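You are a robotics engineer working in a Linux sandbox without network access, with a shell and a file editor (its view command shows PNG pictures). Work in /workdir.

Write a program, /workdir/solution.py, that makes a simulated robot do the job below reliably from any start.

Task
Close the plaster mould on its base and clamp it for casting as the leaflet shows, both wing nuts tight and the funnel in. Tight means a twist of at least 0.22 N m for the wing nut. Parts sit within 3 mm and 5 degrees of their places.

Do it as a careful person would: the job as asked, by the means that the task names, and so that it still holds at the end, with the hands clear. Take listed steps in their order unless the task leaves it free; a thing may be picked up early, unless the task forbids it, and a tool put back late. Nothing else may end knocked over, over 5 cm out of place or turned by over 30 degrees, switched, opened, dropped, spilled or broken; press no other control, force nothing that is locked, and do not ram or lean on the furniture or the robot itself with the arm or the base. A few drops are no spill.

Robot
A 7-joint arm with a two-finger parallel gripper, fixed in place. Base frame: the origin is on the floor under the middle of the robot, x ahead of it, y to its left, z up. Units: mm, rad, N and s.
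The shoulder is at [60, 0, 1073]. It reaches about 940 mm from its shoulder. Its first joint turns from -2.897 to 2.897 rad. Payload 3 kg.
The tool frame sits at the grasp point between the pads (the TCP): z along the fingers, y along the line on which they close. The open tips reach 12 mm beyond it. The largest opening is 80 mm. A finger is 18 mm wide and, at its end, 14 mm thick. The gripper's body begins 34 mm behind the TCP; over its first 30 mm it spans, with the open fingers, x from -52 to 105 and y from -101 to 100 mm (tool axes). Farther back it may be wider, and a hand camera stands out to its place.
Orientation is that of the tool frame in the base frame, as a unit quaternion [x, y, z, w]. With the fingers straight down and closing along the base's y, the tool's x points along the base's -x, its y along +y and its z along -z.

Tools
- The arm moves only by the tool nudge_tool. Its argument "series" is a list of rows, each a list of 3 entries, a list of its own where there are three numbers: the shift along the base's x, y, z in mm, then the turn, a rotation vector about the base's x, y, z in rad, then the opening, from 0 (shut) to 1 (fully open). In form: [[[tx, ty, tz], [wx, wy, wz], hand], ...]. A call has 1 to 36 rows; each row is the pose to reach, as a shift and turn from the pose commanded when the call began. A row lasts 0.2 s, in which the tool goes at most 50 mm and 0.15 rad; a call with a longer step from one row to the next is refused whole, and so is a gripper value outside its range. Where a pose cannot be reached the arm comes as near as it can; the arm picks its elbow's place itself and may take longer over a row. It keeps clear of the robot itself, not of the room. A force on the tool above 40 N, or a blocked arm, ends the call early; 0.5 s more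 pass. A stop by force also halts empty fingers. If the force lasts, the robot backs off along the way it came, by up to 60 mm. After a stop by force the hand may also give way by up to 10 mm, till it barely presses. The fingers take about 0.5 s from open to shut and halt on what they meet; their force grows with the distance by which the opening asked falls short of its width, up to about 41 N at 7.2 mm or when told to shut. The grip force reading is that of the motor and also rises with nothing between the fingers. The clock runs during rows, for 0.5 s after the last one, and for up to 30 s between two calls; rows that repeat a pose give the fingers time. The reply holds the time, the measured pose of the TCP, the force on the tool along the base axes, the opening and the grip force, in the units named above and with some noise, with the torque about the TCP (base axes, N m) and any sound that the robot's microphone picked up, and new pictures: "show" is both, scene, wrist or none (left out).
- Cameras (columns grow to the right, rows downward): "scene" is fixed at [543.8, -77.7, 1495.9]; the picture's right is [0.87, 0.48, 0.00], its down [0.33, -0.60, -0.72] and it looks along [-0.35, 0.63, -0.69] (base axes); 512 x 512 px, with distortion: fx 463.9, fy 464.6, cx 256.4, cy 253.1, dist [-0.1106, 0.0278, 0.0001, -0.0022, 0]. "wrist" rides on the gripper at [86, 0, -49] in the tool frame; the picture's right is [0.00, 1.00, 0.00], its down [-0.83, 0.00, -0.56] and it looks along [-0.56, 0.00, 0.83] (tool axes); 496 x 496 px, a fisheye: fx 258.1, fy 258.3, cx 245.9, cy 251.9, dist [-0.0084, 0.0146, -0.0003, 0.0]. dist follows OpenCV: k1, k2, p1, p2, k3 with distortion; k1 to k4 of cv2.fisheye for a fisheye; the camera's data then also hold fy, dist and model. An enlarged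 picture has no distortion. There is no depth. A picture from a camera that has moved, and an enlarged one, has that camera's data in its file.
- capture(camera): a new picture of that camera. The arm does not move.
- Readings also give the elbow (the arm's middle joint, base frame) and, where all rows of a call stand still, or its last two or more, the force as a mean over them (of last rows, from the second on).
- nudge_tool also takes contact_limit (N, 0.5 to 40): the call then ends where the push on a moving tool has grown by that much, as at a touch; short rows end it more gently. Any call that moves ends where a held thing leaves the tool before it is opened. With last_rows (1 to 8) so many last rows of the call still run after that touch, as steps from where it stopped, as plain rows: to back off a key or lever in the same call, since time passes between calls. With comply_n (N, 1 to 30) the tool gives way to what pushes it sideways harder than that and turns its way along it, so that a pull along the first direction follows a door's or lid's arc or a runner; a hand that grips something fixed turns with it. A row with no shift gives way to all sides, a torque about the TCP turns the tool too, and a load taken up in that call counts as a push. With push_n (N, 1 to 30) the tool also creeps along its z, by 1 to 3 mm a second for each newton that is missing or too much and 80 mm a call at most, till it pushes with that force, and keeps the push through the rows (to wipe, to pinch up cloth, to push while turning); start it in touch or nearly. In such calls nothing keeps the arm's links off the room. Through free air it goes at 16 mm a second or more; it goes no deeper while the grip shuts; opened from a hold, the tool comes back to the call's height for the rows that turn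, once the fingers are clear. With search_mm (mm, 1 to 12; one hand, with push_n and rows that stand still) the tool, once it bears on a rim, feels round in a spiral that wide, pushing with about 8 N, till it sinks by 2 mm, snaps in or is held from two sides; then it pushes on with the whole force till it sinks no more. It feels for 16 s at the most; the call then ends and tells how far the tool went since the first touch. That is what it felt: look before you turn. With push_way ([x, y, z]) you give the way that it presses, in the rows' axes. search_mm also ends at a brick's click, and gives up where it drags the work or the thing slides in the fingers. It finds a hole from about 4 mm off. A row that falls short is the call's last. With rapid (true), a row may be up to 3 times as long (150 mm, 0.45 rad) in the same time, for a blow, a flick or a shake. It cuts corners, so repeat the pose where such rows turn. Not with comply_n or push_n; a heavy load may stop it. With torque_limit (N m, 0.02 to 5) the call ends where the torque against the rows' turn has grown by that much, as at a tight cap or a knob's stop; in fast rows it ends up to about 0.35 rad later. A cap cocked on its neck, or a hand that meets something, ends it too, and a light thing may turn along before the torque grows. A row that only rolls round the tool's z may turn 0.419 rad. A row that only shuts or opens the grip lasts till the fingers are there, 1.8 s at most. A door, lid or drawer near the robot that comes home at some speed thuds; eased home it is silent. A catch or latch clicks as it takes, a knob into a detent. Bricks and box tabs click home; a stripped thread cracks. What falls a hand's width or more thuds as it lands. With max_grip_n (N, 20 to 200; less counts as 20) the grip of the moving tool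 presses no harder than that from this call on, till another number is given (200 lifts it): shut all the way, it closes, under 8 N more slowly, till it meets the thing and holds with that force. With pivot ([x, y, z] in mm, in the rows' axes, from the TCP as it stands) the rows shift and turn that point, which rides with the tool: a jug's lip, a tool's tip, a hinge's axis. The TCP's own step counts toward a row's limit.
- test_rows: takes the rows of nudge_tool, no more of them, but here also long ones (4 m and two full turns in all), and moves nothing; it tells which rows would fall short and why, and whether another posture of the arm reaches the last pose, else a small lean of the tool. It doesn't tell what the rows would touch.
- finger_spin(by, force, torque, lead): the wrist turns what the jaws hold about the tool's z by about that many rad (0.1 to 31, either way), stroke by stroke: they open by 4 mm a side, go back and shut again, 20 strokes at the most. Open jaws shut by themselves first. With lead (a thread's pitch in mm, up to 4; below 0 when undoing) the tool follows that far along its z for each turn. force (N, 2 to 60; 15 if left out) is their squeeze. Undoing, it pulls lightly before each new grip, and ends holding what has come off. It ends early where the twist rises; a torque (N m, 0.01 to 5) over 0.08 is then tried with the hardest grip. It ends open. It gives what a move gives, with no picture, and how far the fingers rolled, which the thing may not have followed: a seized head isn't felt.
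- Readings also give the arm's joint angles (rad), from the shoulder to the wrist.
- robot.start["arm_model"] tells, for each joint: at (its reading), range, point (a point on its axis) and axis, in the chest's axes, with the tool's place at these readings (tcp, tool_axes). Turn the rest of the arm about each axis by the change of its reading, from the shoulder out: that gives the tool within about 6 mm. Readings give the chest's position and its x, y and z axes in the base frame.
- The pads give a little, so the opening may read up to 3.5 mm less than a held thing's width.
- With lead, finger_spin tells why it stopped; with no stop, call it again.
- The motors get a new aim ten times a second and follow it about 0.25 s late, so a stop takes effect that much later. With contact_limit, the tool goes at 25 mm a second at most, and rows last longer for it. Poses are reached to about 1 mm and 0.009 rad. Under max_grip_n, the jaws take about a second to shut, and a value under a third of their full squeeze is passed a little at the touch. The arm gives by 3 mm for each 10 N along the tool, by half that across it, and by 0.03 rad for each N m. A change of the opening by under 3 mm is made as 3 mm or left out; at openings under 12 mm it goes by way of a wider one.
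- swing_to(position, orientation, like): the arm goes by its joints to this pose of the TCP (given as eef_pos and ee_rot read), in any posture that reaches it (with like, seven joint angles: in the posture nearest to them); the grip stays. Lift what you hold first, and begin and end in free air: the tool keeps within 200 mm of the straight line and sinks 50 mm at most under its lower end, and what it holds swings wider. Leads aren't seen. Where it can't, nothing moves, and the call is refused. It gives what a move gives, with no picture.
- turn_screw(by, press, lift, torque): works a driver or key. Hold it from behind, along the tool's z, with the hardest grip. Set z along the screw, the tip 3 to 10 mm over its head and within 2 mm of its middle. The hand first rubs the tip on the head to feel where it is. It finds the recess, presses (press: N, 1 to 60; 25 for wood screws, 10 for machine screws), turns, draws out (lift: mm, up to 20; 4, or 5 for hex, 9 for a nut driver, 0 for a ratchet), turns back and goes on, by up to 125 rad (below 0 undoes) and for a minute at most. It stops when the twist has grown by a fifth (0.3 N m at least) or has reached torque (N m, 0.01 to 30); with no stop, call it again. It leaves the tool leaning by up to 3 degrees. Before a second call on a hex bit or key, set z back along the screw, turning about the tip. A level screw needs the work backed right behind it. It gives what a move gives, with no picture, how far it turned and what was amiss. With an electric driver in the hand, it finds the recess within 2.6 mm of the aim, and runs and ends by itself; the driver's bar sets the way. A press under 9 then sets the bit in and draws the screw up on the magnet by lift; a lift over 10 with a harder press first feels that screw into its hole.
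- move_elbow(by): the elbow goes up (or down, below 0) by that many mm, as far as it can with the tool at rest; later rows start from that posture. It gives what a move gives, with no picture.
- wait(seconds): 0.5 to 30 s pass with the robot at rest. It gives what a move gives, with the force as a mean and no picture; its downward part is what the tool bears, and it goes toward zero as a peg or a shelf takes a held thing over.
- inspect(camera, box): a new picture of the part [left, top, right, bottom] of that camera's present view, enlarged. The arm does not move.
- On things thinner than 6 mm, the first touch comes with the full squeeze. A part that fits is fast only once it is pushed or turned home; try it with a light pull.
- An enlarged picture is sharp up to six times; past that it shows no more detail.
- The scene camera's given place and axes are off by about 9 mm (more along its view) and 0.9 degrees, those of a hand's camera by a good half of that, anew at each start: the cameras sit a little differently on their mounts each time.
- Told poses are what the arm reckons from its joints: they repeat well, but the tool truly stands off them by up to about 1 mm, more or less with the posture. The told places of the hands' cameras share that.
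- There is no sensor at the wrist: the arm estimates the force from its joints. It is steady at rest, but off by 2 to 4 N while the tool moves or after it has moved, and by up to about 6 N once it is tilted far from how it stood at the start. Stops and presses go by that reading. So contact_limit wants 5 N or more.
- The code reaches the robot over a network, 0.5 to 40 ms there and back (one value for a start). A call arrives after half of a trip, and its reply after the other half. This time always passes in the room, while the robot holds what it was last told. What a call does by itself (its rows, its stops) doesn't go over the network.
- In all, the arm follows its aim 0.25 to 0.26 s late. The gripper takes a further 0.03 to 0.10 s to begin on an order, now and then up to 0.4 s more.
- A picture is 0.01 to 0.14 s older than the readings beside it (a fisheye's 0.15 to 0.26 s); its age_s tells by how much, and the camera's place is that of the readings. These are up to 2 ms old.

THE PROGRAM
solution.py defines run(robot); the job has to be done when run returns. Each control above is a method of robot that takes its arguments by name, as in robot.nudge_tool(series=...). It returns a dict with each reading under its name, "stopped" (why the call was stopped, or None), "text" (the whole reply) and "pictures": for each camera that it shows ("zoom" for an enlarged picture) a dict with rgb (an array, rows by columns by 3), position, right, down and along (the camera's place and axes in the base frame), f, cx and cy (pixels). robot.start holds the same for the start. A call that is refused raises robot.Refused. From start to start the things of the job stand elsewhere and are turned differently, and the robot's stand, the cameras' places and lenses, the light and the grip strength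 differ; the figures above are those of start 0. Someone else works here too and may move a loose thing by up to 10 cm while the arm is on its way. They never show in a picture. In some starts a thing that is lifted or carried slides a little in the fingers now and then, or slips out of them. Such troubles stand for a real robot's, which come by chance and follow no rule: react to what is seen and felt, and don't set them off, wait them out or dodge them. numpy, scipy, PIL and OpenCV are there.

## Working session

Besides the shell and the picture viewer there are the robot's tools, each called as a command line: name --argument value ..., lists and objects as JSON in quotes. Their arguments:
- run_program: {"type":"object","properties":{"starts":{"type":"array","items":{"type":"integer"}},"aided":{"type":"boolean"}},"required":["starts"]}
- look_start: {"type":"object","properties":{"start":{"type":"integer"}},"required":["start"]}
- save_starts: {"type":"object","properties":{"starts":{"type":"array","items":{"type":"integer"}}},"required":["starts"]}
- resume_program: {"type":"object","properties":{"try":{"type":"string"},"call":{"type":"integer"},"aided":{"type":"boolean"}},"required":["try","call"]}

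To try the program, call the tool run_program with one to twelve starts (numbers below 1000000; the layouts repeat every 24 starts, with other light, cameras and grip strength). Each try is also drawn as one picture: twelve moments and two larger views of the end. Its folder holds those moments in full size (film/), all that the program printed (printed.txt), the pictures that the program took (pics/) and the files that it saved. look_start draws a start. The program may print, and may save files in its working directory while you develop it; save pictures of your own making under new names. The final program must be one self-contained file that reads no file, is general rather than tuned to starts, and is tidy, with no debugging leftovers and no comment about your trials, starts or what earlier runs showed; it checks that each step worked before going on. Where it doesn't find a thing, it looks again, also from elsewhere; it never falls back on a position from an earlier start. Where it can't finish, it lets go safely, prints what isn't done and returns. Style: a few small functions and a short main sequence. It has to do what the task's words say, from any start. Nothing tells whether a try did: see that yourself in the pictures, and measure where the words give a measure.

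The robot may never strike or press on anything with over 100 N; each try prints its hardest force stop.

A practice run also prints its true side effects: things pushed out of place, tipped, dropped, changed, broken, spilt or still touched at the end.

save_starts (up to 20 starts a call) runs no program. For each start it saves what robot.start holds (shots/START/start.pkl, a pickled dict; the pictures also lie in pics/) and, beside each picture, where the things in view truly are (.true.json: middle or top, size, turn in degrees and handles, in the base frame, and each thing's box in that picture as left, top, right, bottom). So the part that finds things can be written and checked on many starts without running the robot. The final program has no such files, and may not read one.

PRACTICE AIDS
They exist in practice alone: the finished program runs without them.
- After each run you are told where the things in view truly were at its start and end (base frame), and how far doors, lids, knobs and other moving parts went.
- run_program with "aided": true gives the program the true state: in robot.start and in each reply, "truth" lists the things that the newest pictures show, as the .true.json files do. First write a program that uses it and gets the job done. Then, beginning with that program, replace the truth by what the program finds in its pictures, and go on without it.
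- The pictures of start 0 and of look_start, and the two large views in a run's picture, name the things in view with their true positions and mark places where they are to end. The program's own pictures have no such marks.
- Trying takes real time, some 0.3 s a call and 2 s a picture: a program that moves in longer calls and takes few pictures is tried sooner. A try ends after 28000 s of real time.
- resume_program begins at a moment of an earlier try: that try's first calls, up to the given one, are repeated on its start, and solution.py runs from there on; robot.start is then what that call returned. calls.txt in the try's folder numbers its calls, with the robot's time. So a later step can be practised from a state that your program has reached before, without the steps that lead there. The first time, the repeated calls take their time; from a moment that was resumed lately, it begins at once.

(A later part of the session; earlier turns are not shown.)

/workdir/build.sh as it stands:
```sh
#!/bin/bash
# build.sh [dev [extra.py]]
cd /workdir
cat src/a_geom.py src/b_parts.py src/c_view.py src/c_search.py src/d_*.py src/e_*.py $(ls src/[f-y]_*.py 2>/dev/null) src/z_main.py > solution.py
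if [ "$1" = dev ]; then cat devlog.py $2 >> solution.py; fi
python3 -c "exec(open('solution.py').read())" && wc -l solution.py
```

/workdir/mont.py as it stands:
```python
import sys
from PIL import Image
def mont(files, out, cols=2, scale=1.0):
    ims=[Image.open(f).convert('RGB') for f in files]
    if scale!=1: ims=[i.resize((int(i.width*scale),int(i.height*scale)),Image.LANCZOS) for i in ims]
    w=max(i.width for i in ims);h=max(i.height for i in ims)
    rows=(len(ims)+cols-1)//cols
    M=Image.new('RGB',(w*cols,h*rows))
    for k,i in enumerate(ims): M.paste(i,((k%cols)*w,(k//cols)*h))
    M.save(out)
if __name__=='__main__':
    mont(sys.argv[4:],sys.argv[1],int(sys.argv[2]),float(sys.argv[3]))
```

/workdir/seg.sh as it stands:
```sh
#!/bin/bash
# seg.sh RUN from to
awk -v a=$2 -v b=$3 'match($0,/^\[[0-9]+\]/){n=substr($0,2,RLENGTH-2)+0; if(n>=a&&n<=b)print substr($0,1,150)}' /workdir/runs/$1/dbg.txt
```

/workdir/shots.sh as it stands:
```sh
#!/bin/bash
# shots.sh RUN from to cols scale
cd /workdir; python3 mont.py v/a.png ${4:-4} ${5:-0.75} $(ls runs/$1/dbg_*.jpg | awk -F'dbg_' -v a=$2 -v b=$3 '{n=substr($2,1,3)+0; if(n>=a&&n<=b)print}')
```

run_program --starts '[492,481,483,485]' --aided true

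```text
start 492: the program ran to its end; ended at 1454 s after 640 calls; force stops 0; side effects: none; picture: runs/059_start492/film.png
truly, at the start (base frame, mm): plaster foot plug middle [456.0, 412.0, 761.0], turned -40.0 degrees; plaster mould half middle [314.0, 833.0, 802.0], turned -75.0 degrees; plaster mould half middle [694.0, 499.0, 802.0], turned -9.0 degrees; mould yoke middle [580.0, 545.0, 773.0], turned 117.0 degrees; mould yoke middle [541.0, 299.0, 773.0], turned 11.0 degrees; plaster collar middle [191.0, 712.0, 763.0], turned 139.0 degrees; clamp bar middle [336.0, 495.0, 758.0], turned -33.0 degrees; slip funnel middle [227.0, 789.0, 788.0], turned 138.0 degrees; wing nut middle [273.0, 748.0, 791.0], turned 48.0 degrees; wing nut middle [309.0, 715.0, 791.0], turned 48.0 degrees; casting base middle [431.0, 601.0, 835.0], turned -45.0 degrees; funnel rest middle [264.0, 756.0, 768.0], turned -42.0 degrees
truly, at the end (base frame, mm): plaster mould half middle [445.0, 614.0, 820.0], turned -45.0 degrees; plaster mould half middle [418.0, 588.0, 820.0], turned 135.0 degrees; mould yoke middle [402.0, 630.0, 864.0], turned -46.0 degrees; mould yoke middle [459.0, 574.0, 864.0], turned 135.0 degrees; plaster collar middle [432.0, 601.0, 881.0], turned 35.0 degrees; clamp bar middle [432.0, 602.0, 902.0], turned 134.0 degrees; slip funnel middle [431.0, 601.0, 918.0], turned 92.0 degrees; wing nut middle [486.0, 545.0, 921.0], turned 69.0 degrees; wing nut middle [377.0, 657.0, 921.0], turned 73.0 degrees; casting base middle [431.0, 601.0, 835.0], turned -46.0 degrees; funnel rest middle [264.0, 756.0, 768.0], turned -42.0 degrees; leaflet middle [654.0, 811.0, 883.0], turned -52.0 degrees
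truly, parts that move: spares box back clip turns from 0 (shut) to 120 (open) degrees: 0 at the start, 0 to 0 on the way, 0 at the end
Trouble: the part slipped out of the fingers.
Trouble: the part slipped out of the fingers.
Trouble: the part slipped out of the fingers.
Trouble: the part slipped out of the fingers.
Trouble: the part slipped out of the fingers.
Trouble: the part slipped out of the fingers.
Trouble: the part slipped out of the fingers.
Trouble: the first yoke is no longer seen in its place.
Trouble: the part slipped out of the fingers.
The mould is closed and clamped, and the funnel is in.

start 481: the program ran to its end; ended at 1378 s after 597 calls; force stops 0; side effects: none; picture: runs/059_start481/film.png
truly, at the start (base frame, mm): plaster foot plug middle [427.0, 661.0, 761.0], turned -130.0 degrees; plaster mould half middle [289.0, 748.0, 802.0], turned 176.0 degrees; plaster mould half middle [647.0, 397.0, 802.0], turned -53.0 degrees; mould yoke middle [488.0, 234.0, 773.0], turned 35.0 degrees; mould yoke middle [552.0, 318.0, 773.0], turned -149.0 degrees; plaster collar middle [201.0, 468.0, 763.0], turned 48.0 degrees; clamp bar middle [327.0, 340.0, 758.0], turned 148.0 degrees; slip funnel middle [152.0, 624.0, 788.0], turned 148.0 degrees; wing nut middle [205.0, 592.0, 791.0], turned 58.0 degrees; wing nut middle [246.0, 567.0, 791.0], turned 58.0 degrees; casting base middle [396.0, 495.0, 835.0], turned -45.0 degrees
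truly, at the end (base frame, mm): plaster mould half middle [409.0, 508.0, 820.0], turned -45.0 degrees; plaster mould half middle [382.0, 483.0, 820.0], turned 135.0 degrees; mould yoke middle [367.0, 525.0, 864.0], turned -45.0 degrees; mould yoke middle [425.0, 466.0, 864.0], turned 135.0 degrees; plaster collar middle [396.0, 495.0, 881.0], turned -49.0 degrees; clamp bar middle [395.0, 495.0, 902.0], turned -45.0 degrees; slip funnel middle [396.0, 494.0, 918.0], turned 103.0 degrees; wing nut middle [341.0, 550.0, 921.0], turned 69.0 degrees; wing nut middle [451.0, 439.0, 921.0], turned -101.0 degrees; casting base middle [396.0, 495.0, 835.0], turned -45.0 degrees; funnel rest middle [195.0, 599.0, 768.0], turned -31.0 degrees; leaflet middle [598.0, 758.0, 883.0], turned -59.0 degrees
truly, parts that move: spares box back clip turns from 0 (shut) to 120 (open) degrees: 0 at the start, 0 to 0 on the way, 0 at the end; tool box back clip turns from 0 (shut) to 120 (open) degrees: 0 at the start, 0 to 0 on the way, 0 at the end
Trouble: the part slipped out of the fingers.
Trouble: the part slipped out of the fingers.
Trouble: the part slipped out of the fingers.
Trouble: the part slipped out of the fingers.
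Trouble: the part slipped out of the fingers.
Trouble: the part slipped out of the fingers.
Trouble: the part slipped out of the fingers.
Trouble: the part slipped out of the fingers.
The mould is closed and clamped, and the funnel is in.

start 483: the program ran to its end; ended at 1441 s after 641 calls; force stops 0; side effects: none; picture: runs/059_start483/film.png
truly, at the start (base frame, mm): plaster foot plug middle [847.0, 162.0, 761.0], turned 70.0 degrees; plaster mould half middle [551.0, 323.0, 802.0], turned -61.0 degrees; plaster mould half middle [712.0, -85.0, 802.0], turned 0.0 degrees; mould yoke middle [589.0, -183.0, 773.0], turned 161.0 degrees; mould yoke middle [807.0, -161.0, 773.0], turned 172.0 degrees; plaster collar middle [837.0, 299.0, 763.0], turned 93.0 degrees; clamp bar middle [528.0, 77.0, 758.0], turned -86.0 degrees; slip funnel middle [670.0, 366.0, 788.0], turned 91.0 degrees; wing nut middle [671.0, 304.0, 791.0], turned 1.0 degrees; wing nut middle [672.0, 256.0, 791.0], turned 1.0 degrees; red picture tile middle [565.0, -415.0, 757.0], turned 95.0 degrees
truly, at the end (base frame, mm): plaster mould half middle [699.0, 70.0, 820.0], turned -91.0 degrees; plaster mould half middle [662.0, 70.0, 820.0], turned 89.0 degrees; mould yoke middle [681.0, 111.0, 864.0], turned 89.0 degrees; mould yoke middle [681.0, 29.0, 864.0], turned 90.0 degrees; plaster collar middle [681.0, 69.0, 881.0], turned 41.0 degrees; clamp bar middle [681.0, 70.0, 902.0], turned 89.0 degrees; slip funnel middle [681.0, 70.0, 918.0], turned 99.0 degrees; wing nut middle [681.0, 148.0, 921.0], turned 10.0 degrees; wing nut middle [679.0, -8.0, 921.0], turned 11.0 degrees; casting base middle [680.0, 70.0, 835.0], turned -91.0 degrees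; funnel rest middle [671.0, 316.0, 768.0], turned -89.0 degrees; leaflet middle [1013.0, 77.0, 883.0], turned -95.0 degrees
truly, parts that move: spares box back clip turns from 0 (shut) to 120 (open) degrees: 0 at the start, 0 to 0 on the way, 0 at the end; rib box back clip turns from 0 (shut) to 120 (open) degrees: 0 at the start, 0 to 0 on the way, 0 at the end; roller box back clip turns from 0 (shut) to 120 (open) degrees: 0 at the start, 0 to 0 on the way, 0 at the end
Trouble: the part slipped out of the fingers.
Trouble: the part slipped out of the fingers.
Trouble: the part slipped out of the fingers.
Trouble: the part slipped out of the fingers.
Trouble: the part slipped out of the fingers.
Trouble: the part slipped out of the fingers.
Trouble: the part slipped out of the fingers.
Trouble: the part slipped out of the fingers.
The mould is closed and clamped, and the funnel is in.

start 485: the program ran to its end; ended at 1544 s after 668 calls; force stops 0; side effects: none; picture: runs/059_start485/film.png
truly, at the start (base frame, mm): plaster foot plug middle [125.0, 560.0, 761.0], turned -54.0 degrees; plaster mould half middle [216.0, 852.0, 802.0], turned -62.0 degrees; plaster mould half middle [575.0, 358.0, 802.0], turned 69.0 degrees; mould yoke middle [521.0, 464.0, 773.0], turned 28.0 degrees; mould yoke middle [422.0, 337.0, 773.0], turned -93.0 degrees; plaster collar middle [265.0, 742.0, 763.0], turned -14.0 degrees; clamp bar middle [244.0, 453.0, 758.0], turned -48.0 degrees; slip funnel middle [126.0, 769.0, 788.0], turned 131.0 degrees; wing nut middle [167.0, 723.0, 791.0], turned 41.0 degrees; wing nut middle [198.0, 687.0, 791.0], turned 41.0 degrees; casting base middle [325.0, 566.0, 835.0], turned -45.0 degrees
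truly, at the end (base frame, mm): plaster mould half middle [338.0, 580.0, 820.0], turned -45.0 degrees; plaster mould half middle [311.0, 553.0, 820.0], turned 135.0 degrees; mould yoke middle [296.0, 595.0, 864.0], turned 135.0 degrees; mould yoke middle [354.0, 537.0, 864.0], turned 135.0 degrees; plaster collar middle [326.0, 567.0, 881.0], turned -74.0 degrees; clamp bar middle [325.0, 567.0, 902.0], turned 135.0 degrees; slip funnel middle [325.0, 566.0, 918.0], turned 116.0 degrees; wing nut middle [271.0, 621.0, 921.0], turned -176.0 degrees; wing nut middle [380.0, 510.0, 921.0], turned 176.0 degrees; casting base middle [325.0, 566.0, 835.0], turned -45.0 degrees; leaflet middle [545.0, 763.0, 883.0], turned -53.0 degrees; funnel rest middle [161.0, 735.0, 768.0], turned -49.0 degrees
truly, parts that move: spares box back clip turns from 0 (shut) to 120 (open) degrees: 0 at the start, 0 to 0 on the way, 0 at the end; roller box back clip turns from 0 (shut) to 120 (open) degrees: 0 at the start, 0 to 0 on the way, 0 at the end
Trouble: the part slipped out of the fingers.
Trouble: the part slipped out of the fingers.
Trouble: the part slipped out of the fingers.
Trouble: the part slipped out of the fingers.
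Trouble: the part slipped out of the fingers.
Trouble: the part slipped out of the fingers.
Trouble: the part slipped out of the fingers.
The mould is closed and clamped, and the funnel is in.
```

```bash
cd /workdir && grep -h "DROP\|PRINT.*seen\|FAILED\|ANYHOW.*reach [0-9][0-9] " runs/059_start492/dbg.txt | cut -c1-150; echo; grep -h "ANYHOW funnel\|ANYHOW wing" runs/059_start48*/dbg.txt | cut -c1-150; n=$(grep "no longer seen" runs/059_start492/dbg.txt | head -1 | tr -d '[' | cut -d']' -f1); ./seg.sh 059_start492 $((n-22)) $((n+35)); (echo "PHASE='seat'"; cat x5.py) > x6.py; ./build.sh dev x6.py
```

```text
[29] DROP plug row 2 of 6 [ 151.3 -117.8   -3.2] yaw 0.4 tilt 0.0 w 45.8
[45] ANYHOW plug 3 reach 33 score 0.86 next 0.73 [ 150.7 -114.2  -18.3] yaw 45.0 tilt 0.2 10s | true off [-0.1 -0.4 -0.8] tilt 0
[78] DROP mould half row 1 of 6 [-256.3   64.8   -6. ] yaw -29.3 tilt 0.2 w 42.0
[159] DROP yoke row 3 of 6 [ 290.1 -135.     0.5] yaw 56.0 tilt 0.3 w 0.0
[174] ANYHOW yoke 3 reach 44 score 0.86 next 0.61 [ 288.2 -127.6  -18.7] yaw 55.4 tilt 0.2 9s | true off [-0.1 -0.  -0. ] tilt 0
[226] DROP collar row 1 of 6 [-248.3  -91.5   -5.9] yaw -0.3 tilt 0.1 w 54.5
[269] DROP wing nut row 3 of 6 [-166.8   -8.3   31.7] yaw 92.6 tilt 0.2 w 0.0
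[283] ANYHOW wing nut 3 reach 27 score 0.77 next 0.03 [-168.    -5.4   12.1] yaw -86.7 tilt 1.3 7s | true off [ 0.1 -0.2  0.2] tilt 0
[312] DROP bar row 3 of 6 [   7.2 -142.3    1.9] yaw 12.3 tilt 0.3 w 0.0
[332] ANYHOW bar 3 reach 64 score 0.88 next 0.48 [   8.  -140.7  -18.7] yaw -167.4 tilt 0.3 10s | true off [-0.1 -0.2 -0.6] tilt 0
[332] PRINT Trouble: the first yoke is no longer seen in its place.
[350] ANYHOW yoke 3 reach 44 score 0.79 next 0.53 [38.6  0.7 72.4] yaw -179.4 tilt 0.6 8s | true off [-0.3  0.3 -0.6] tilt 0
[602] DROP funnel row 5 of 8 [-276.6  -13.    43.1] yaw 3.2 tilt 0.3 w 0.0
[618] ANYHOW funnel 3 reach 40 score 0.72 next 0.37 [-276.8  -13.5   11.3] yaw 45.2 tilt 0.5 15s | true off [-0.4 -0.1 -1.2] tilt 0

[341] ANYHOW wing nut 3 reach 27 score 0.77 next 0.39 [-203.6  -66.9   12.3] yaw 102.9 tilt 0.3 9s | true off [-0.1 -0.2  0. ] tilt 0
[575] ANYHOW funnel 3 reach 40 score 0.80 next 0.33 [-262.6  -81.4   12.5] yaw 45.5 tilt 1.0 16s | true off [ 0.4 -0.5 -0.5] tilt 0
[370] ANYHOW wing nut 3 reach 27 score 0.81 next 0.00 [-233.7  -10.    11.9] yaw 90.5 tilt 1.9 9s | true off [ 0.6 -0.2  0.4] tilt 0
[370] ANYHOW wing nut 3 reach 27 score 0.74 next 0.03 [-223.7    2.6   11.6] yaw 85.3 tilt 1.0 13s | true off [-0.2 -0.3 -0.5] tilt 0
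[646] ANYHOW funnel 3 reach 40 score 0.77 next 0.43 [-285.8    7.    12.3] yaw 45.1 tilt 1.2 16s | true off [ 0.9 -0.1 -1.3] tilt 0
[312] DROP bar row 3 of 6 [   7.2 -142.3    1.9] yaw 12.3 tilt 0.3 w 0.0
[312] PRINT Trouble: the part slipped out of the fingers.
[332] ANYHOW bar 3 reach 64 score 0.88 next 0.48 [   8.  -140.7  -18.7] yaw -167.4 tilt 0.3 10s | true off [-0.1 -0.2 -0.6] tilt 0
[332] measure yoke  0.76 by [-0.3 -0.2 -0.4] [ 0.3 -0.1 -0.1] [-41.1  -0.6  71.6] yaw -0.3 tilt 0.3 
[332] measure yoke  0.73 by [ 0.9 -0.7 -0.3] [-0.2 -1.   0.5] [38.5  1.  71.3] yaw -179.3 tilt 0.6 
[332] PRINT Trouble: the first yoke is no longer seen in its place.
[350] ANYHOW yoke 3 reach 44 score 0.79 next 0.53 [38.6  0.7 72.4] yaw -179.4 tilt 0.6 8s | true off [-0.3  0.3 -0.6] tilt 0
[350] measure yoke  0.78 by [ 0.  -0.1 -0.1] [ 0.  -0.2  0. ] [-41.1  -0.7  71.5] yaw -0.3 tilt 0.4 
[350] PICK bar cost 4.5 lean 0 w 38 [ -31.2 -149.3   -0.7] yaw 12.7 tilt 24.1 room 3 spare 191 twist 83 swing 0
[354] fit bar 1 0.84 [   8.  -140.8  -18.7] yaw 12.7 tilt 0.3 
[355] fit bar 1 0.83 [   7.9 -140.4  -18.8] yaw 12.6 tilt 0.3 
[363] grasp bar [ 0.5 -0.1  0.2] [-0.2 -2.7  0.1] 0.88 w 37.5 
[363] measure base  0.81 by [-0.2  0.3  0. ] [ 0.2 -0.1 -0. ]  
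[365] lower True [ 0.1  0.7 -0.1] [-3.0, 0.4, 8.3]
[366] grasp bar [ 0.2  0.  -0.3] [-0.1 -0.5  0. ] 0.91 w 37.5 
1737 solution.py
```

```bash
cd /workdir && ./seg.sh 059_start492 150 222; grep -h "measure yoke" runs/05[69]*/dbg.txt | awk '{print}' | sed 's/.*\] \[\(.*\)\] yaw/\1 yaw/' | sort | awk '{printf "%s | ", $0} NR%3==0{print ""}'
```

```text
[153] fit yoke 1 0.84 [ 290.4 -136.1  -19.5] yaw 56.3 tilt 0.1 
[154] fit yoke 1 0.83 [ 290.1 -135.6  -19.2] yaw -123.7 tilt 0.0 
[159] DROP yoke row 3 of 6 [ 290.1 -135.     0.5] yaw 56.0 tilt 0.3 w 0.0
[159] PRINT Trouble: the part slipped out of the fingers.
[174] ANYHOW yoke 3 reach 44 score 0.86 next 0.61 [ 288.2 -127.6  -18.7] yaw 55.4 tilt 0.2 9s | true off [-0.1 -0.  -0. ] tilt 0
[174] PICK yoke cost 0.0 lean 0 w 16 [ 261.  -109.1   29.1] yaw -34.6 tilt 0.2 room 30 spare 209 twist 65 swing 0
[178] fit yoke 1 0.91 [ 288.8 -128.1  -19.3] yaw -124.6 tilt 0.3 
[179] fit yoke 1 0.84 [ 287.7 -127.3  -19.3] yaw -124.6 tilt 0.3 
[186] grasp yoke [ 1.7 -0.  -0.1] [ 0.  -2.8 -0.1] 0.96 w 15.2 
[186] measure base  0.81 by [-0.9 -0.5 -0. ] [0.  0.1 0.6]  
[188] lower True [-0.3  1.  -0.2] [-2.3, -0.9, 10.1]
[189] grasp yoke [-0.   0.   0.4] [ 0.   0.2 -0. ] 0.98 w 15.2 
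[195] measure base  0.81 by [0.2 0.6 0.4] [-0.  -0.  -0.5]  
[195] measure yoke  0.93 by [ 0.4 -0.3 -0.6] [0.6 0.4 0.2] [39.3  0.4 71.6] yaw -179.8 tilt 0.5 
[195] PICK yoke cost 0.5 lean 0 w 16 [156.2  95.3  28.8] yaw 71.6 tilt 0.1 room 24 spare 13 twist 161 swing 0
[199] fit yoke 1 0.87 [145.8  64.2 -19.6] yaw 162.0 tilt 0.1 
[200] fit yoke 1 0.91 [145.2  63.7 -19.5] yaw 162.0 tilt 0.1 
[207] grasp yoke [ 0.1 -0.   0.1] [ 0.3 -0.1 -0.2] 0.86 w 15.2 
[207] measure base  0.74 by [ 0.6 -0.3 -0.5] [ 0.1 -0.1 -0.2]  
[209] lower True [ 0.1  0.1 -0.5] [-3.0, -0.3, 8.0]
[210] grasp yoke [-0.1  0.  -0.1] [-0.  0. -0.] 0.91 w 15.2 
[216] measure base  0.76 by [-0.3 -0.   0. ] [-0.   0.   0.1]  
[216] measure yoke  0.89 by [ 0.2 -0.  -0. ] [ 0.   0.  -0.1] [-40.8  -0.4  72. ] yaw -0.2 tilt 0.1 
[216] PICK collar cost 1.5 lean 0 w 56 [-247.7  -92.     3.3] yaw 75.1 tilt 12.0 room 13 spare 92 twist 130 swing 0
[220] fit collar 1 0.92 [-247.7  -91.6  -19. ] yaw 0.1 tilt 0.0 
[221] fit collar 1 0.92 [-248.6  -91.3  -18.3] yaw 0.1 tilt 0.0 
-39.9   0.6  72.  yaw 179.4 tilt 0.4  | -40.2   0.9  71.9 yaw -179.4 tilt 0.2  | -40.8   0.6  71.8 yaw -0.0 tilt 0.0  | 
-40.8  -0.4  72.  yaw -0.2 tilt 0.1  | -40.9   1.1  72.2 yaw 0.0 tilt 0.3  | -40.9  -0.3  72.  yaw 0.0 tilt 0.2  | 
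-41.1  -0.1  71.9 yaw -179.9 tilt 0.6  | -41.1  -0.6  71.6 yaw -0.3 tilt 0.3  | -41.1  -0.7  71.5 yaw -0.3 tilt 0.4  | 
-41.3   0.4  71.9 yaw 179.9 tilt 0.1  | -41.3   0.4  72.2 yaw -179.8 tilt 0.7  | -41.4   1.8  71.8 yaw -0.3 tilt 0.4  | 
-41.7  -0.1  71.8 yaw -179.4 tilt 0.4  | -41.8   0.   72.  yaw -179.5 tilt 0.6  | -41.8   0.4  71.6 yaw -179.2 tilt 0.3  | 
38.5  1.  71.3 yaw -179.3 tilt 0.6  | 39.3  0.4 71.6 yaw -179.8 tilt 0.5  | 40.3  0.3 71.7 yaw -179.6 tilt 0.2  | 
40.3 -0.2 71.6 yaw 0.1 tilt 0.2  | 40.6  0.9 71.9 yaw -179.8 tilt 0.1  | 40.7  0.7 72.  yaw -179.9 tilt 0.1  | 
40.8 -0.  71.9 yaw -0.4 tilt 0.2  | 41.   0.9 71.7 yaw 0.0 tilt 0.2  | 41.  -0.5 71.7 yaw 0.1 tilt 0.6  | 
41.3  0.6 71.5 yaw 179.6 tilt 0.1  | 41.3  1.5 71.6 yaw -180.0 tilt 0.1  | 41.4  0.1 72.5 yaw -180.0 tilt 0.6  | 
42.3  0.4 71.6 yaw -0.1 tilt 0.3  | 42.6 -0.5 72.4 yaw -179.6 tilt 0.2  | 
```

run_program --starts '[487,489,491,493]' --aided true

```text
start 487: the program ran to its end; ended at 1346 s after 620 calls; force stops 0; side effects: none; picture: runs/060_start487/film.png
truly, at the start (base frame, mm): plaster foot plug middle [231.0, 529.0, 761.0], turned -105.0 degrees; plaster mould half middle [362.0, 807.0, 802.0], turned -106.0 degrees; plaster mould half middle [523.0, 698.0, 802.0], turned 148.0 degrees; mould yoke middle [604.0, 258.0, 773.0], turned 80.0 degrees; mould yoke middle [656.0, 357.0, 773.0], turned -172.0 degrees; plaster collar middle [162.0, 668.0, 763.0], turned -66.0 degrees; clamp bar middle [413.0, 400.0, 758.0], turned -31.0 degrees; slip funnel middle [233.0, 748.0, 788.0], turned 129.0 degrees; wing nut middle [271.0, 699.0, 791.0], turned 39.0 degrees; wing nut middle [302.0, 662.0, 791.0], turned 39.0 degrees; casting base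 middle [467.0, 566.0, 835.0], turned -45.0 degrees; red picture tile middle [728.0, 141.0, 757.0], turned 140.0 degrees; blue picture tile middle [792.0, 212.0, 757.0], turned -140.0 degrees
truly, at the end (base frame, mm): plaster mould half middle [454.0, 552.0, 820.0], turned 134.0 degrees; plaster mould half middle [480.0, 579.0, 820.0], turned -46.0 degrees; mould yoke middle [439.0, 595.0, 864.0], turned -45.0 degrees; mould yoke middle [496.0, 535.0, 864.0], turned -46.0 degrees; plaster collar middle [466.0, 566.0, 881.0], turned -96.0 degrees; clamp bar middle [466.0, 566.0, 902.0], turned -45.0 degrees; slip funnel middle [466.0, 566.0, 918.0], turned -46.0 degrees; wing nut middle [521.0, 510.0, 921.0], turned 88.0 degrees; wing nut middle [412.0, 621.0, 921.0], turned 78.0 degrees; casting base middle [466.0, 565.0, 835.0], turned -45.0 degrees; leaflet middle [670.0, 826.0, 883.0], turned -43.0 degrees; funnel rest middle [264.0, 709.0, 768.0], turned -51.0 degrees
truly, parts that move: spares box back clip turns from 0 (shut) to 120 (open) degrees: 0 at the start, 0 to 0 on the way, 0 at the end; tool box back clip turns from 0 (shut) to 120 (open) degrees: 0 at the start, 0 to 0 on the way, 0 at the end; rib box back clip turns from 0 (shut) to 120 (open) degrees: 0 at the start, 0 to 0 on the way, 0 at the end
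Trouble: the part slipped out of the fingers.
Trouble: the part slipped out of the fingers.
Trouble: the part slipped out of the fingers.
Trouble: the part slipped out of the fingers.
Trouble: the part slipped out of the fingers.
Trouble: the part slipped out of the fingers.
Trouble: the part slipped out of the fingers.
The mould is closed and clamped, and the funnel is in.

start 489: the program ran to its end; ended at 1543 s after 684 calls; force stops 0; side effects: none; picture: runs/060_start489/film.png
truly, at the start (base frame, mm): plaster foot plug middle [246.0, 605.0, 761.0], turned 90.0 degrees; plaster mould half middle [375.0, 792.0, 802.0], turned -102.0 degrees; plaster mould half middle [557.0, 657.0, 802.0], turned -47.0 degrees; mould yoke middle [623.0, 304.0, 773.0], turned 43.0 degrees; mould yoke middle [567.0, 429.0, 773.0], turned 94.0 degrees; plaster collar middle [143.0, 704.0, 763.0], turned -76.0 degrees; clamp bar middle [368.0, 456.0, 758.0], turned -35.0 degrees; slip funnel middle [261.0, 749.0, 788.0], turned 119.0 degrees; wing nut middle [291.0, 695.0, 791.0], turned 29.0 degrees; wing nut middle [314.0, 653.0, 791.0], turned 29.0 degrees; red picture tile middle [728.0, 141.0, 757.0], turned 140.0 degrees; blue picture tile middle [792.0, 212.0, 757.0], turned -140.0 degrees
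truly, at the end (base frame, mm): plaster mould half middle [480.0, 579.0, 820.0], turned -46.0 degrees; plaster mould half middle [453.0, 553.0, 820.0], turned 134.0 degrees; mould yoke middle [496.0, 537.0, 864.0], turned -45.0 degrees; mould yoke middle [437.0, 595.0, 864.0], turned 134.0 degrees; plaster collar middle [467.0, 566.0, 881.0], turned -91.0 degrees; clamp bar middle [467.0, 566.0, 902.0], turned 135.0 degrees; slip funnel middle [467.0, 566.0, 918.0], turned -46.0 degrees; wing nut middle [411.0, 621.0, 921.0], turned 74.0 degrees; wing nut middle [522.0, 511.0, 921.0], turned 86.0 degrees; casting base middle [467.0, 566.0, 835.0], turned -45.0 degrees; leaflet middle [700.0, 765.0, 883.0], turned -51.0 degrees; funnel rest middle [285.0, 706.0, 768.0], turned -61.0 degrees
truly, parts that move: spares box back clip turns from 0 (shut) to 120 (open) degrees: 0 at the start, 0 to 0 on the way, 0 at the end
Trouble: the part slipped out of the fingers.
Trouble: the part slipped out of the fingers.
Trouble: the part slipped out of the fingers.
Trouble: the part slipped out of the fingers.
Trouble: the part slipped out of the fingers.
Trouble: the first yoke is no longer seen in its place.
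Trouble: the part slipped out of the fingers.
Trouble: the part slipped out of the fingers.
The mould is closed and clamped, and the funnel is in.

start 491: the program ran to its end; ended at 1356 s after 595 calls; force stops 0; side effects: none; picture: runs/060_start491/film.png
truly, at the start (base frame, mm): plaster foot plug middle [122.0, 555.0, 761.0], turned 153.0 degrees; plaster mould half middle [305.0, 740.0, 802.0], turned -86.0 degrees; plaster mould half middle [584.0, 365.0, 802.0], turned 153.0 degrees; mould yoke middle [415.0, 287.0, 773.0], turned -104.0 degrees; mould yoke middle [506.0, 444.0, 773.0], turned -73.0 degrees; plaster collar middle [107.0, 647.0, 763.0], turned 51.0 degrees; clamp bar middle [262.0, 431.0, 758.0], turned -55.0 degrees; slip funnel middle [134.0, 726.0, 788.0], turned 138.0 degrees; wing nut middle [180.0, 684.0, 791.0], turned 48.0 degrees; wing nut middle [216.0, 651.0, 791.0], turned 48.0 degrees; casting base middle [361.0, 530.0, 835.0], turned -45.0 degrees; red picture tile middle [622.0, 106.0, 757.0], turned 140.0 degrees; blue picture tile middle [686.0, 177.0, 757.0], turned -140.0 degrees
truly, at the end (base frame, mm): plaster mould half middle [348.0, 518.0, 820.0], turned 135.0 degrees; plaster mould half middle [374.0, 544.0, 820.0], turned -45.0 degrees; mould yoke middle [390.0, 502.0, 864.0], turned -45.0 degrees; mould yoke middle [332.0, 560.0, 864.0], turned -45.0 degrees; plaster collar middle [360.0, 531.0, 881.0], turned -21.0 degrees; clamp bar middle [360.0, 530.0, 902.0], turned 135.0 degrees; slip funnel middle [361.0, 531.0, 918.0], turned 135.0 degrees; wing nut middle [305.0, 586.0, 921.0], turned -104.0 degrees; wing nut middle [415.0, 475.0, 921.0], turned -103.0 degrees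; casting base middle [360.0, 531.0, 835.0], turned -45.0 degrees; leaflet middle [500.0, 819.0, 883.0], turned -41.0 degrees; funnel rest middle [171.0, 692.0, 768.0], turned -42.0 degrees
truly, parts that move: spares box back clip turns from 0 (shut) to 120 (open) degrees: 0 at the start, 0 to 0 on the way, 0 at the end
Trouble: the part slipped out of the fingers.
Trouble: the part slipped out of the fingers.
Trouble: the part slipped out of the fingers.
Trouble: the part slipped out of the fingers.
Trouble: the part slipped out of the fingers.
Trouble: the part slipped out of the fingers.
Trouble: the part slipped out of the fingers.
The mould is closed and clamped, and the funnel is in.

start 493: the program ran to its end; ended at 1572 s after 672 calls; force stops 0; side effects: none; picture: runs/060_start493/film.png
truly, at the start (base frame, mm): plaster foot plug middle [119.0, 636.0, 761.0], turned 97.0 degrees; plaster mould half middle [246.0, 857.0, 802.0], turned 159.0 degrees; plaster mould half middle [479.0, 536.0, 802.0], turned 103.0 degrees; mould yoke middle [333.0, 441.0, 773.0], turned 45.0 degrees; mould yoke middle [606.0, 512.0, 773.0], turned -64.0 degrees; plaster collar middle [26.0, 731.0, 763.0], turned 37.0 degrees; clamp bar middle [474.0, 370.0, 758.0], turned 43.0 degrees; slip funnel middle [112.0, 824.0, 788.0], turned 136.0 degrees; wing nut middle [157.0, 781.0, 791.0], turned 46.0 degrees; wing nut middle [191.0, 747.0, 791.0], turned 46.0 degrees
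truly, at the end (base frame, mm): plaster mould half middle [337.0, 649.0, 820.0], turned -46.0 degrees; plaster mould half middle [309.0, 623.0, 820.0], turned 133.0 degrees; mould yoke middle [298.0, 663.0, 864.0], turned -47.0 degrees; mould yoke middle [353.0, 605.0, 864.0], turned -47.0 degrees; plaster collar middle [324.0, 635.0, 881.0], turned 95.0 degrees; clamp bar middle [325.0, 635.0, 902.0], turned 133.0 degrees; slip funnel middle [325.0, 634.0, 918.0], turned 129.0 degrees; wing nut middle [272.0, 692.0, 921.0], turned -115.0 degrees; wing nut middle [378.0, 578.0, 921.0], turned 75.0 degrees; casting base middle [325.0, 635.0, 835.0], turned -47.0 degrees; leaflet middle [524.0, 815.0, 883.0], turned -46.0 degrees; funnel rest middle [142.0, 780.0, 768.0], turned -44.0 degrees
truly, parts that move: spares box back clip turns from 0 (shut) to 120 (open) degrees: 0 at the start, 0 to 0 on the way, 0 at the end
Trouble: the part slipped out of the fingers.
Trouble: the mould half was not taken up.
Trouble: the part slipped out of the fingers.
Trouble: the part slipped out of the fingers.
Trouble: the part slipped out of the fingers.
Trouble: the part slipped out of the fingers.
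Trouble: the part slipped out of the fingers.
Trouble: the part slipped out of the fingers.
The mould is closed and clamped, and the funnel is in.
```

```bash
cd /workdir && ls runs | tail -5 && diff -r src src_v3 | head -70; for s in 493 489; do echo == $s; grep -h "DROP\|PRINT.*\(seen\|taken\)\|FAILED\|ANYHOW.*reach [0-9][0-9] \|measure \(mould\|yoke\|collar\|bar\|funnel\|plug\)" runs/060_start$s/dbg.txt | cut -c1-150; done
```

```text
059_start492
060_start487
060_start489
060_start491
060_start493
diff -r src/b_parts.py src_v3/b_parts.py
9c9
< TABLE, SLAB, REST_TOP, STUD_X, SHOULDER_Z, STUD_TOP = 750, 18, 30, 78, 125, 152
---
> TABLE, SLAB, STUD_X, SHOULDER_Z, STUD_TOP = 750, 18, 78, 125, 152
32c32
< REST = Shape([box((-80, 80), (-22, 22), (0, REST_TOP))])
---
> REST = Shape([box((-80, 80), (-22, 22), (0, 30))])
diff -r src/e_cell.py src_v3/e_cell.py
251c251
<                 grounds = [(holder.pose @ pose(z=REST_TOP), (80, 16), LEVEL, [holder]) for holder in cell.all(rest)]
---
>                 grounds = [(holder.pose @ pose(z=30), (80, 16), LEVEL, [holder]) for holder in cell.all(rest)]
296c296
<     grounds = [nudged(centre, (0, 0, z - centre[2, 3])) for z in TABLE + np.array([0, SLAB, REST_TOP, SLAB + 105])
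---
>     grounds = [nudged(centre, (0, 0, z - centre[2, 3])) for z in TABLE + np.array([0, SLAB, SLAB + 105])
317,318c317,318
< def sightings(cell, kind):
<     """Yields poses and scores for a part that has got away: first round where it was last seen, then anywhere."""
---
> def seek(cell, kind):
>     """Finds a part that has got away: first round where it was last seen, then on the whole table."""
325,341c325,331
<             if views:
<                 yield from fit_anyhow(cell, views, kind, pose(*thing.middle), [15 + kind.shape.radius / 2] * 3)
< 
< 
< def seek(cell, kind):
<     """Takes the first sighting of a lost part that is certain, or else the best one."""
<     found, best = None, SURE
<     for T, score in sightings(cell, kind):
<         if score > best:
<             found, best = T, score
<         if score > CERTAIN:
<             break
<     if found is None:
<         raise Trouble(f"the {kind.name} is not found")
<     if kind in (bar, collar) and tilt(found) > np.pi / 2:
<         found = found @ pose(z=kind.shape.high[2], rx=np.pi)
<     cell.things.append(Thing(kind, pose(z=max(0, TABLE - lowest(kind.shape, found))) @ found))
---
>             fits = fit_anyhow(cell, views, kind, pose(*thing.middle), [15 + kind.shape.radius / 2] * 3) if views else []
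>             for found in [found for found, score in fits if score > CERTAIN][:1]:
>                 if kind in (bar, collar) and tilt(found) > np.pi / 2:
>                     found = found @ pose(z=kind.shape.high[2], rx=np.pi)
>                 cell.things.append(Thing(kind, pose(z=max(0, TABLE - lowest(kind.shape, found))) @ found))
>                 return
>     raise Trouble(f"the {kind.name} is not found")
== 493
[36] DROP plug row 1 of 10 [ 0.4 -0.8  8.1] yaw -74.9 tilt 0.1 w 46.3
[71] measure plug  0.88 by [-0.4 -0.4  0.1] [ 0.   0.1 -0. ] [ 0.  -0.9 -0.4] yaw 29.7 tilt 0.2 
[99] PRINT Trouble: the mould half was not taken up.
[111] ANYHOW mould half 3 reach 53 score 0.78 next 0.47 [-231.5  110.9   25.7] yaw -165.5 tilt 76.3 49s | true off [-0.1 -0.4 -3.1] tilt 76
[126] DROP mould half row 0 of 4 [ 0.2  0.8 -2.8] yaw -0.2 tilt 0.2 w 33.4
[169] ANYHOW mould half 3 reach 53 score 0.86 next 0.57 [207.5  68.8 -18.5] yaw 104.8 tilt 0.1 40s | true off [-1.7  0.3  0.2] tilt 0
[189] measure mould half  0.92 by [ 0.3 -0.3 -0.4] [ 0.1 -0.1  0. ] [-0.5 -1.4 -0.3] yaw 0.4 tilt 0.0 
[210] measure mould half  0.91 by [ 0.7  0.9 -0.6] [-0.2  0.   0.6] [-1.7 -2.2 -0.2] yaw -178.8 tilt 0.0 
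[226] DROP yoke row 1 of 20 [ 40.2   0.2 106. ] yaw 0.3 tilt 0.4 w 0.0
[247] ANYHOW yoke 3 reach 44 score 0.81 next 0.58 [47.3 -1.  72.3] yaw 0.9 tilt 0.5 12s | true off [-0.2 -1.1 -0.5] tilt 0
[266] measure yoke  0.93 by [-0.3 -0.1  0. ] [-0.3  0.3 -0. ] [41.5  0.2 71.9] yaw -179.7 tilt 0.5 
[287] measure yoke  0.95 by [ 0.5  0.  -0.4] [ 0.6 -0.1 -0.4] [-39.4   0.   71.5] yaw 0.1 tilt 0.6 
[302] DROP collar row 1 of 12 [  0.1  -0.3 114.5] yaw -45.2 tilt 0.1 w 54.2
[335] measure collar  0.88 by [0.1 0.2 0.1] [ 0.1 -0.1 -0. ] [-0.7 -0.5 99.8] yaw 59.9 tilt 0.1 
[350] DROP bar row 1 of 18 [  0.1   0.1 154.7] yaw 180.0 tilt 0.1 w 0.0
[370] ANYHOW bar 3 reach 64 score 0.89 next 0.40 [  0.2  -0.  126.2] yaw 179.9 tilt 0.1 15s | true off [ 1.1 -0.2 -0.1] tilt 0
[370] measure yoke  0.76 by [0.1 0.2 0.2] [ 0.2 -0.4 -0.4] [-39.3   0.2  71.7] yaw -0.3 tilt 0.7 
[370] measure yoke  0.70 by [ 0.   0.1 -0.1] [ 0.5 -0.  -0.3] [41.5  0.2 71.8] yaw -180.0 tilt 0.3 
[392] DROP wing nut row 1 of 6 [-78.   -0.1 150.9] yaw -0.2 tilt 0.0 w 38.9
[651] DROP funnel row 0 of 15 [  0.4   0.6 166.5] yaw -0.0 tilt 0.3 w 0.0
[671] ANYHOW funnel 3 reach 40 score 0.82 next 0.32 [  0.6  -0.3 141.8] yaw 144.7 tilt 2.4 13s | true off [ 0.3 -0.6 -0.3] tilt 2
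== 489
[42] DROP plug row 0 of 10 [-0.2  0.4 10.1] yaw -134.8 tilt 0.1 w 46.2
[77] measure plug  0.80 by [-0.7 -0.6 -0.4] [ 0.1  0.  -0. ] [-0.1 -0.6 -0.2] yaw 30.5 tilt 0.2 
[125] DROP mould half row 1 of 4 [0.7 7.4 2.4] yaw 0.4 tilt 0.1 w 33.0
[157] measure mould half  0.87 by [ 0.4 -0.1 -1.2] [0.1 0.1 0.1] [ 0.1 -0.5 -0.2] yaw 0.0 tilt 0.1 
[178] measure mould half  0.83 by [-0.1 -0.2 -0.2] [-0.1  0.   0.3] [-0.  -0.3 -0.3] yaw 179.8 tilt 0.1 
[194] DROP yoke row 0 of 20 [ 41.3  -0.  108.5] yaw 0.2 tilt 0.2 w 0.0
[215] ANYHOW yoke 3 reach 44 score 0.76 next 0.50 [40.5 -0.8 72.2] yaw -0.0 tilt 0.3 12s | true off [-0.   0.7 -0.9] tilt 0
[236] measure yoke  0.88 by [-0.4 -0.1 -0.6] [0.1 0.1 0.1] [-41.    0.8  71.8] yaw 179.9 tilt 0.1 
[251] DROP collar row 0 of 12 [  0.3   0.1 116.6] yaw -30.3 tilt 0.1 w 55.0
[284] measure collar  0.79 by [0.1 0.1 0.1] [-0.   0.3  0. ] [-0.2  0.6 99.7] yaw -15.1 tilt 0.2 
[299] DROP bar row 0 of 8 [-32.2 -32.4 167.1] yaw 179.9 tilt 0.3 w 0.0
[319] ANYHOW bar 3 reach 64 score 0.80 next 0.80 [   4.5 -146.3    6.9] yaw 39.0 tilt 171.3 15s | true off [-0.6 -0.1 -0.8] tilt 9
[319] measure yoke  0.78 by [ 0.4  1.1 -0.3] [-0.5  0.1 -0.3] [-41.4  -0.2  71.6] yaw 179.6 tilt 0.4 
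[319] measure yoke  0.72 by [ 2.6  0.6 -0.8] [0.2 0.5 4.8] [43.1 -0.2 71.4] yaw 4.8 tilt 0.8 
[319] PRINT Trouble: the first yoke is no longer seen in its place.
[337] ANYHOW yoke 3 reach 44 score 0.78 next 0.48 [43.4  0.1 72.8] yaw -175.1 tilt 0.3 13s | true off [-0.6 -0.  -0.6] tilt 0
[337] measure yoke  0.73 by [-0.1  0.1  0.1] [-0.   0.1 -0.2] [-41.3  -0.3  71.6] yaw 179.4 tilt 0.5 
[356] measure yoke  0.86 by [-0.3  0.2  0.4] [-0.3  0.2 -0.1] [41.4  0.5 72. ] yaw 179.8 tilt 0.1 
[389] ANYHOW bar 3 reach 64 score 0.86 next 0.76 [ 319.9 -120.7  -18. ] yaw 39.6 tilt 0.5 15s | true off [-0.   0.1 -0.5] tilt 0
[410] measure bar  0.89 by [-0.3  0.7 -0.8] [ 0.1 -0.4 -0.4] [  0.2   1.  125.7] yaw -0.1 tilt 0.2 
[425] DROP wing nut row 1 of 6 [-77.9   0.2 149.5] yaw 0.1 tilt 0.1 w 39.4
[663] DROP funnel row 1 of 16 [ -0.   -1.  163.9] yaw 0.3 tilt 0.4 w 0.0
[683] ANYHOW funnel 3 reach 40 score 0.77 next 0.35 [  0.5   1.2 142. ] yaw 90.2 tilt 0.6 13s | true off [ 0.   0.2 -0.7] tilt 0
```

```bash
cd /workdir && ./seg.sh 060_start493 71 128; sed -n 72,101p runs/060_start493/calls.txt | tr '\n' ';'; ./shots.sh 060_start493 72 125 4 0.65
```

```text
[71] measure base  0.90 by [ 0.   0.6 -0.3] [ 0.  -0.  -0.1]  
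[71] measure plug  0.88 by [-0.4 -0.4  0.1] [ 0.   0.1 -0. ] [ 0.  -0.9 -0.4] yaw 29.7 tilt 0.2 
[71] PICK mould half cost 0.0 lean 0 w 34 [176.8  31.   81.5] yaw -32.2 tilt 0.0 room 29 spare 125 twist 51 swing 0
[73] fit mould half 1 0.92 [189.5  51.9 -18.3] yaw 148.2 tilt 0.1 
[74] fit mould half 1 0.92 [189.7  52.4 -18.2] yaw 148.2 tilt 0.1 
[78] PUT mould half [180.8  61.  -17.9] yaw 177.8 tilt 0.0 tool [179.8  36.   81.1] yaw -2.2 tilt 0.0 room 30
[83] grasp mould half [-0.1 -0.4  0.1] [-0.1  0.1  0.3] 0.92 w 33.1 
[88] PICK mould half cost 16.2 lean 26 w 42 [-230.1   85.4   70.9] yaw -155.7 tilt 28.4 room 14 spare 5 twist -103 swing 0
[92] fit mould half 1 0.92 [-220.   115.8  -18.2] yaw -155.5 tilt 0.1 
[93] fit mould half 1 0.93 [-220.   116.3  -17.7] yaw -155.6 tilt 0.1 
[96]    stopped: fell short []
[97]    stopped: fell short []
[99] PRINT Trouble: the mould half was not taken up.
[105] ANYHOW mould half 3 reach 160 score 0.75 next 0.50 [-231.4  111.    24.4] yaw -165.4 tilt 76.5 63s | true off [ 0.1 -0.4 -4.6] tilt 76
[111] ANYHOW mould half 3 reach 53 score 0.78 next 0.47 [-231.5  110.9   25.7] yaw -165.5 tilt 76.3 49s | true off [-0.1 -0.4 -3.1] tilt 76
[111] PICK mould half cost 0.0 lean 0 w 34 [179.9  35.   81.1] yaw 177.8 tilt 0.0 room 18 spare 122 twist -99 swing 0
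[113] fit mould half 1 0.86 [180.3  60.1 -17.9] yaw 177.7 tilt 0.0 
[114] fit mould half 1 0.86 [180.3  60.2 -17.9] yaw 177.7 tilt 0.0 
[122] grasp mould half [-0.4  0.4  0.2] [ 0.9  0.2 -0.9] 0.90 w 33.1 
[122] measure base  0.87 by [ 0.5 -0.7 -0.2] [ 0.  -0.1  0. ]  
[126] DROP mould half row 0 of 4 [ 0.2  0.8 -2.8] yaw -0.2 tilt 0.2 w 33.4
[126] PRINT Trouble: the part slipped out of the fingers.
[128] PUT mould half [179.9 -61.  -18.3] yaw -0.2 tilt 0.1 tool [180.6 -35.6  80.9] yaw -1.1 tilt 1.0 room 30
72 154.5 s nudge_tool;73 154.5 s inspect;74 155.3 s inspect;75 157.4 s nudge_tool;76 159.5 s nudge_tool;77 160.9 s nudge_tool;78 162.6 s nudge_tool;79 164.0 s nudge_tool;80 164.8 s move_elbow;81 165.8 s nudge_tool;82 165.8 s capture;83 165.9 s inspect;84 168.7 s nudge_tool;85 169.7 s nudge_tool;86 170.8 s nudge_tool;87 172.5 s nudge_tool;88 173.7 s nudge_tool;89 188.1 s nudge_tool;90 188.9 s move_elbow;91 190.0 s nudge_tool;92 190.1 s inspect;93 190.8 s inspect;94 192.8 s nudge_tool;95 195.7 s nudge_tool;96 197.6 s nudge_tool;97 199.3 s nudge_tool;98 200.6 s nudge_tool;99 202.4 s nudge_tool;100 205.6 s nudge_tool;101 205.7 s capture;
```

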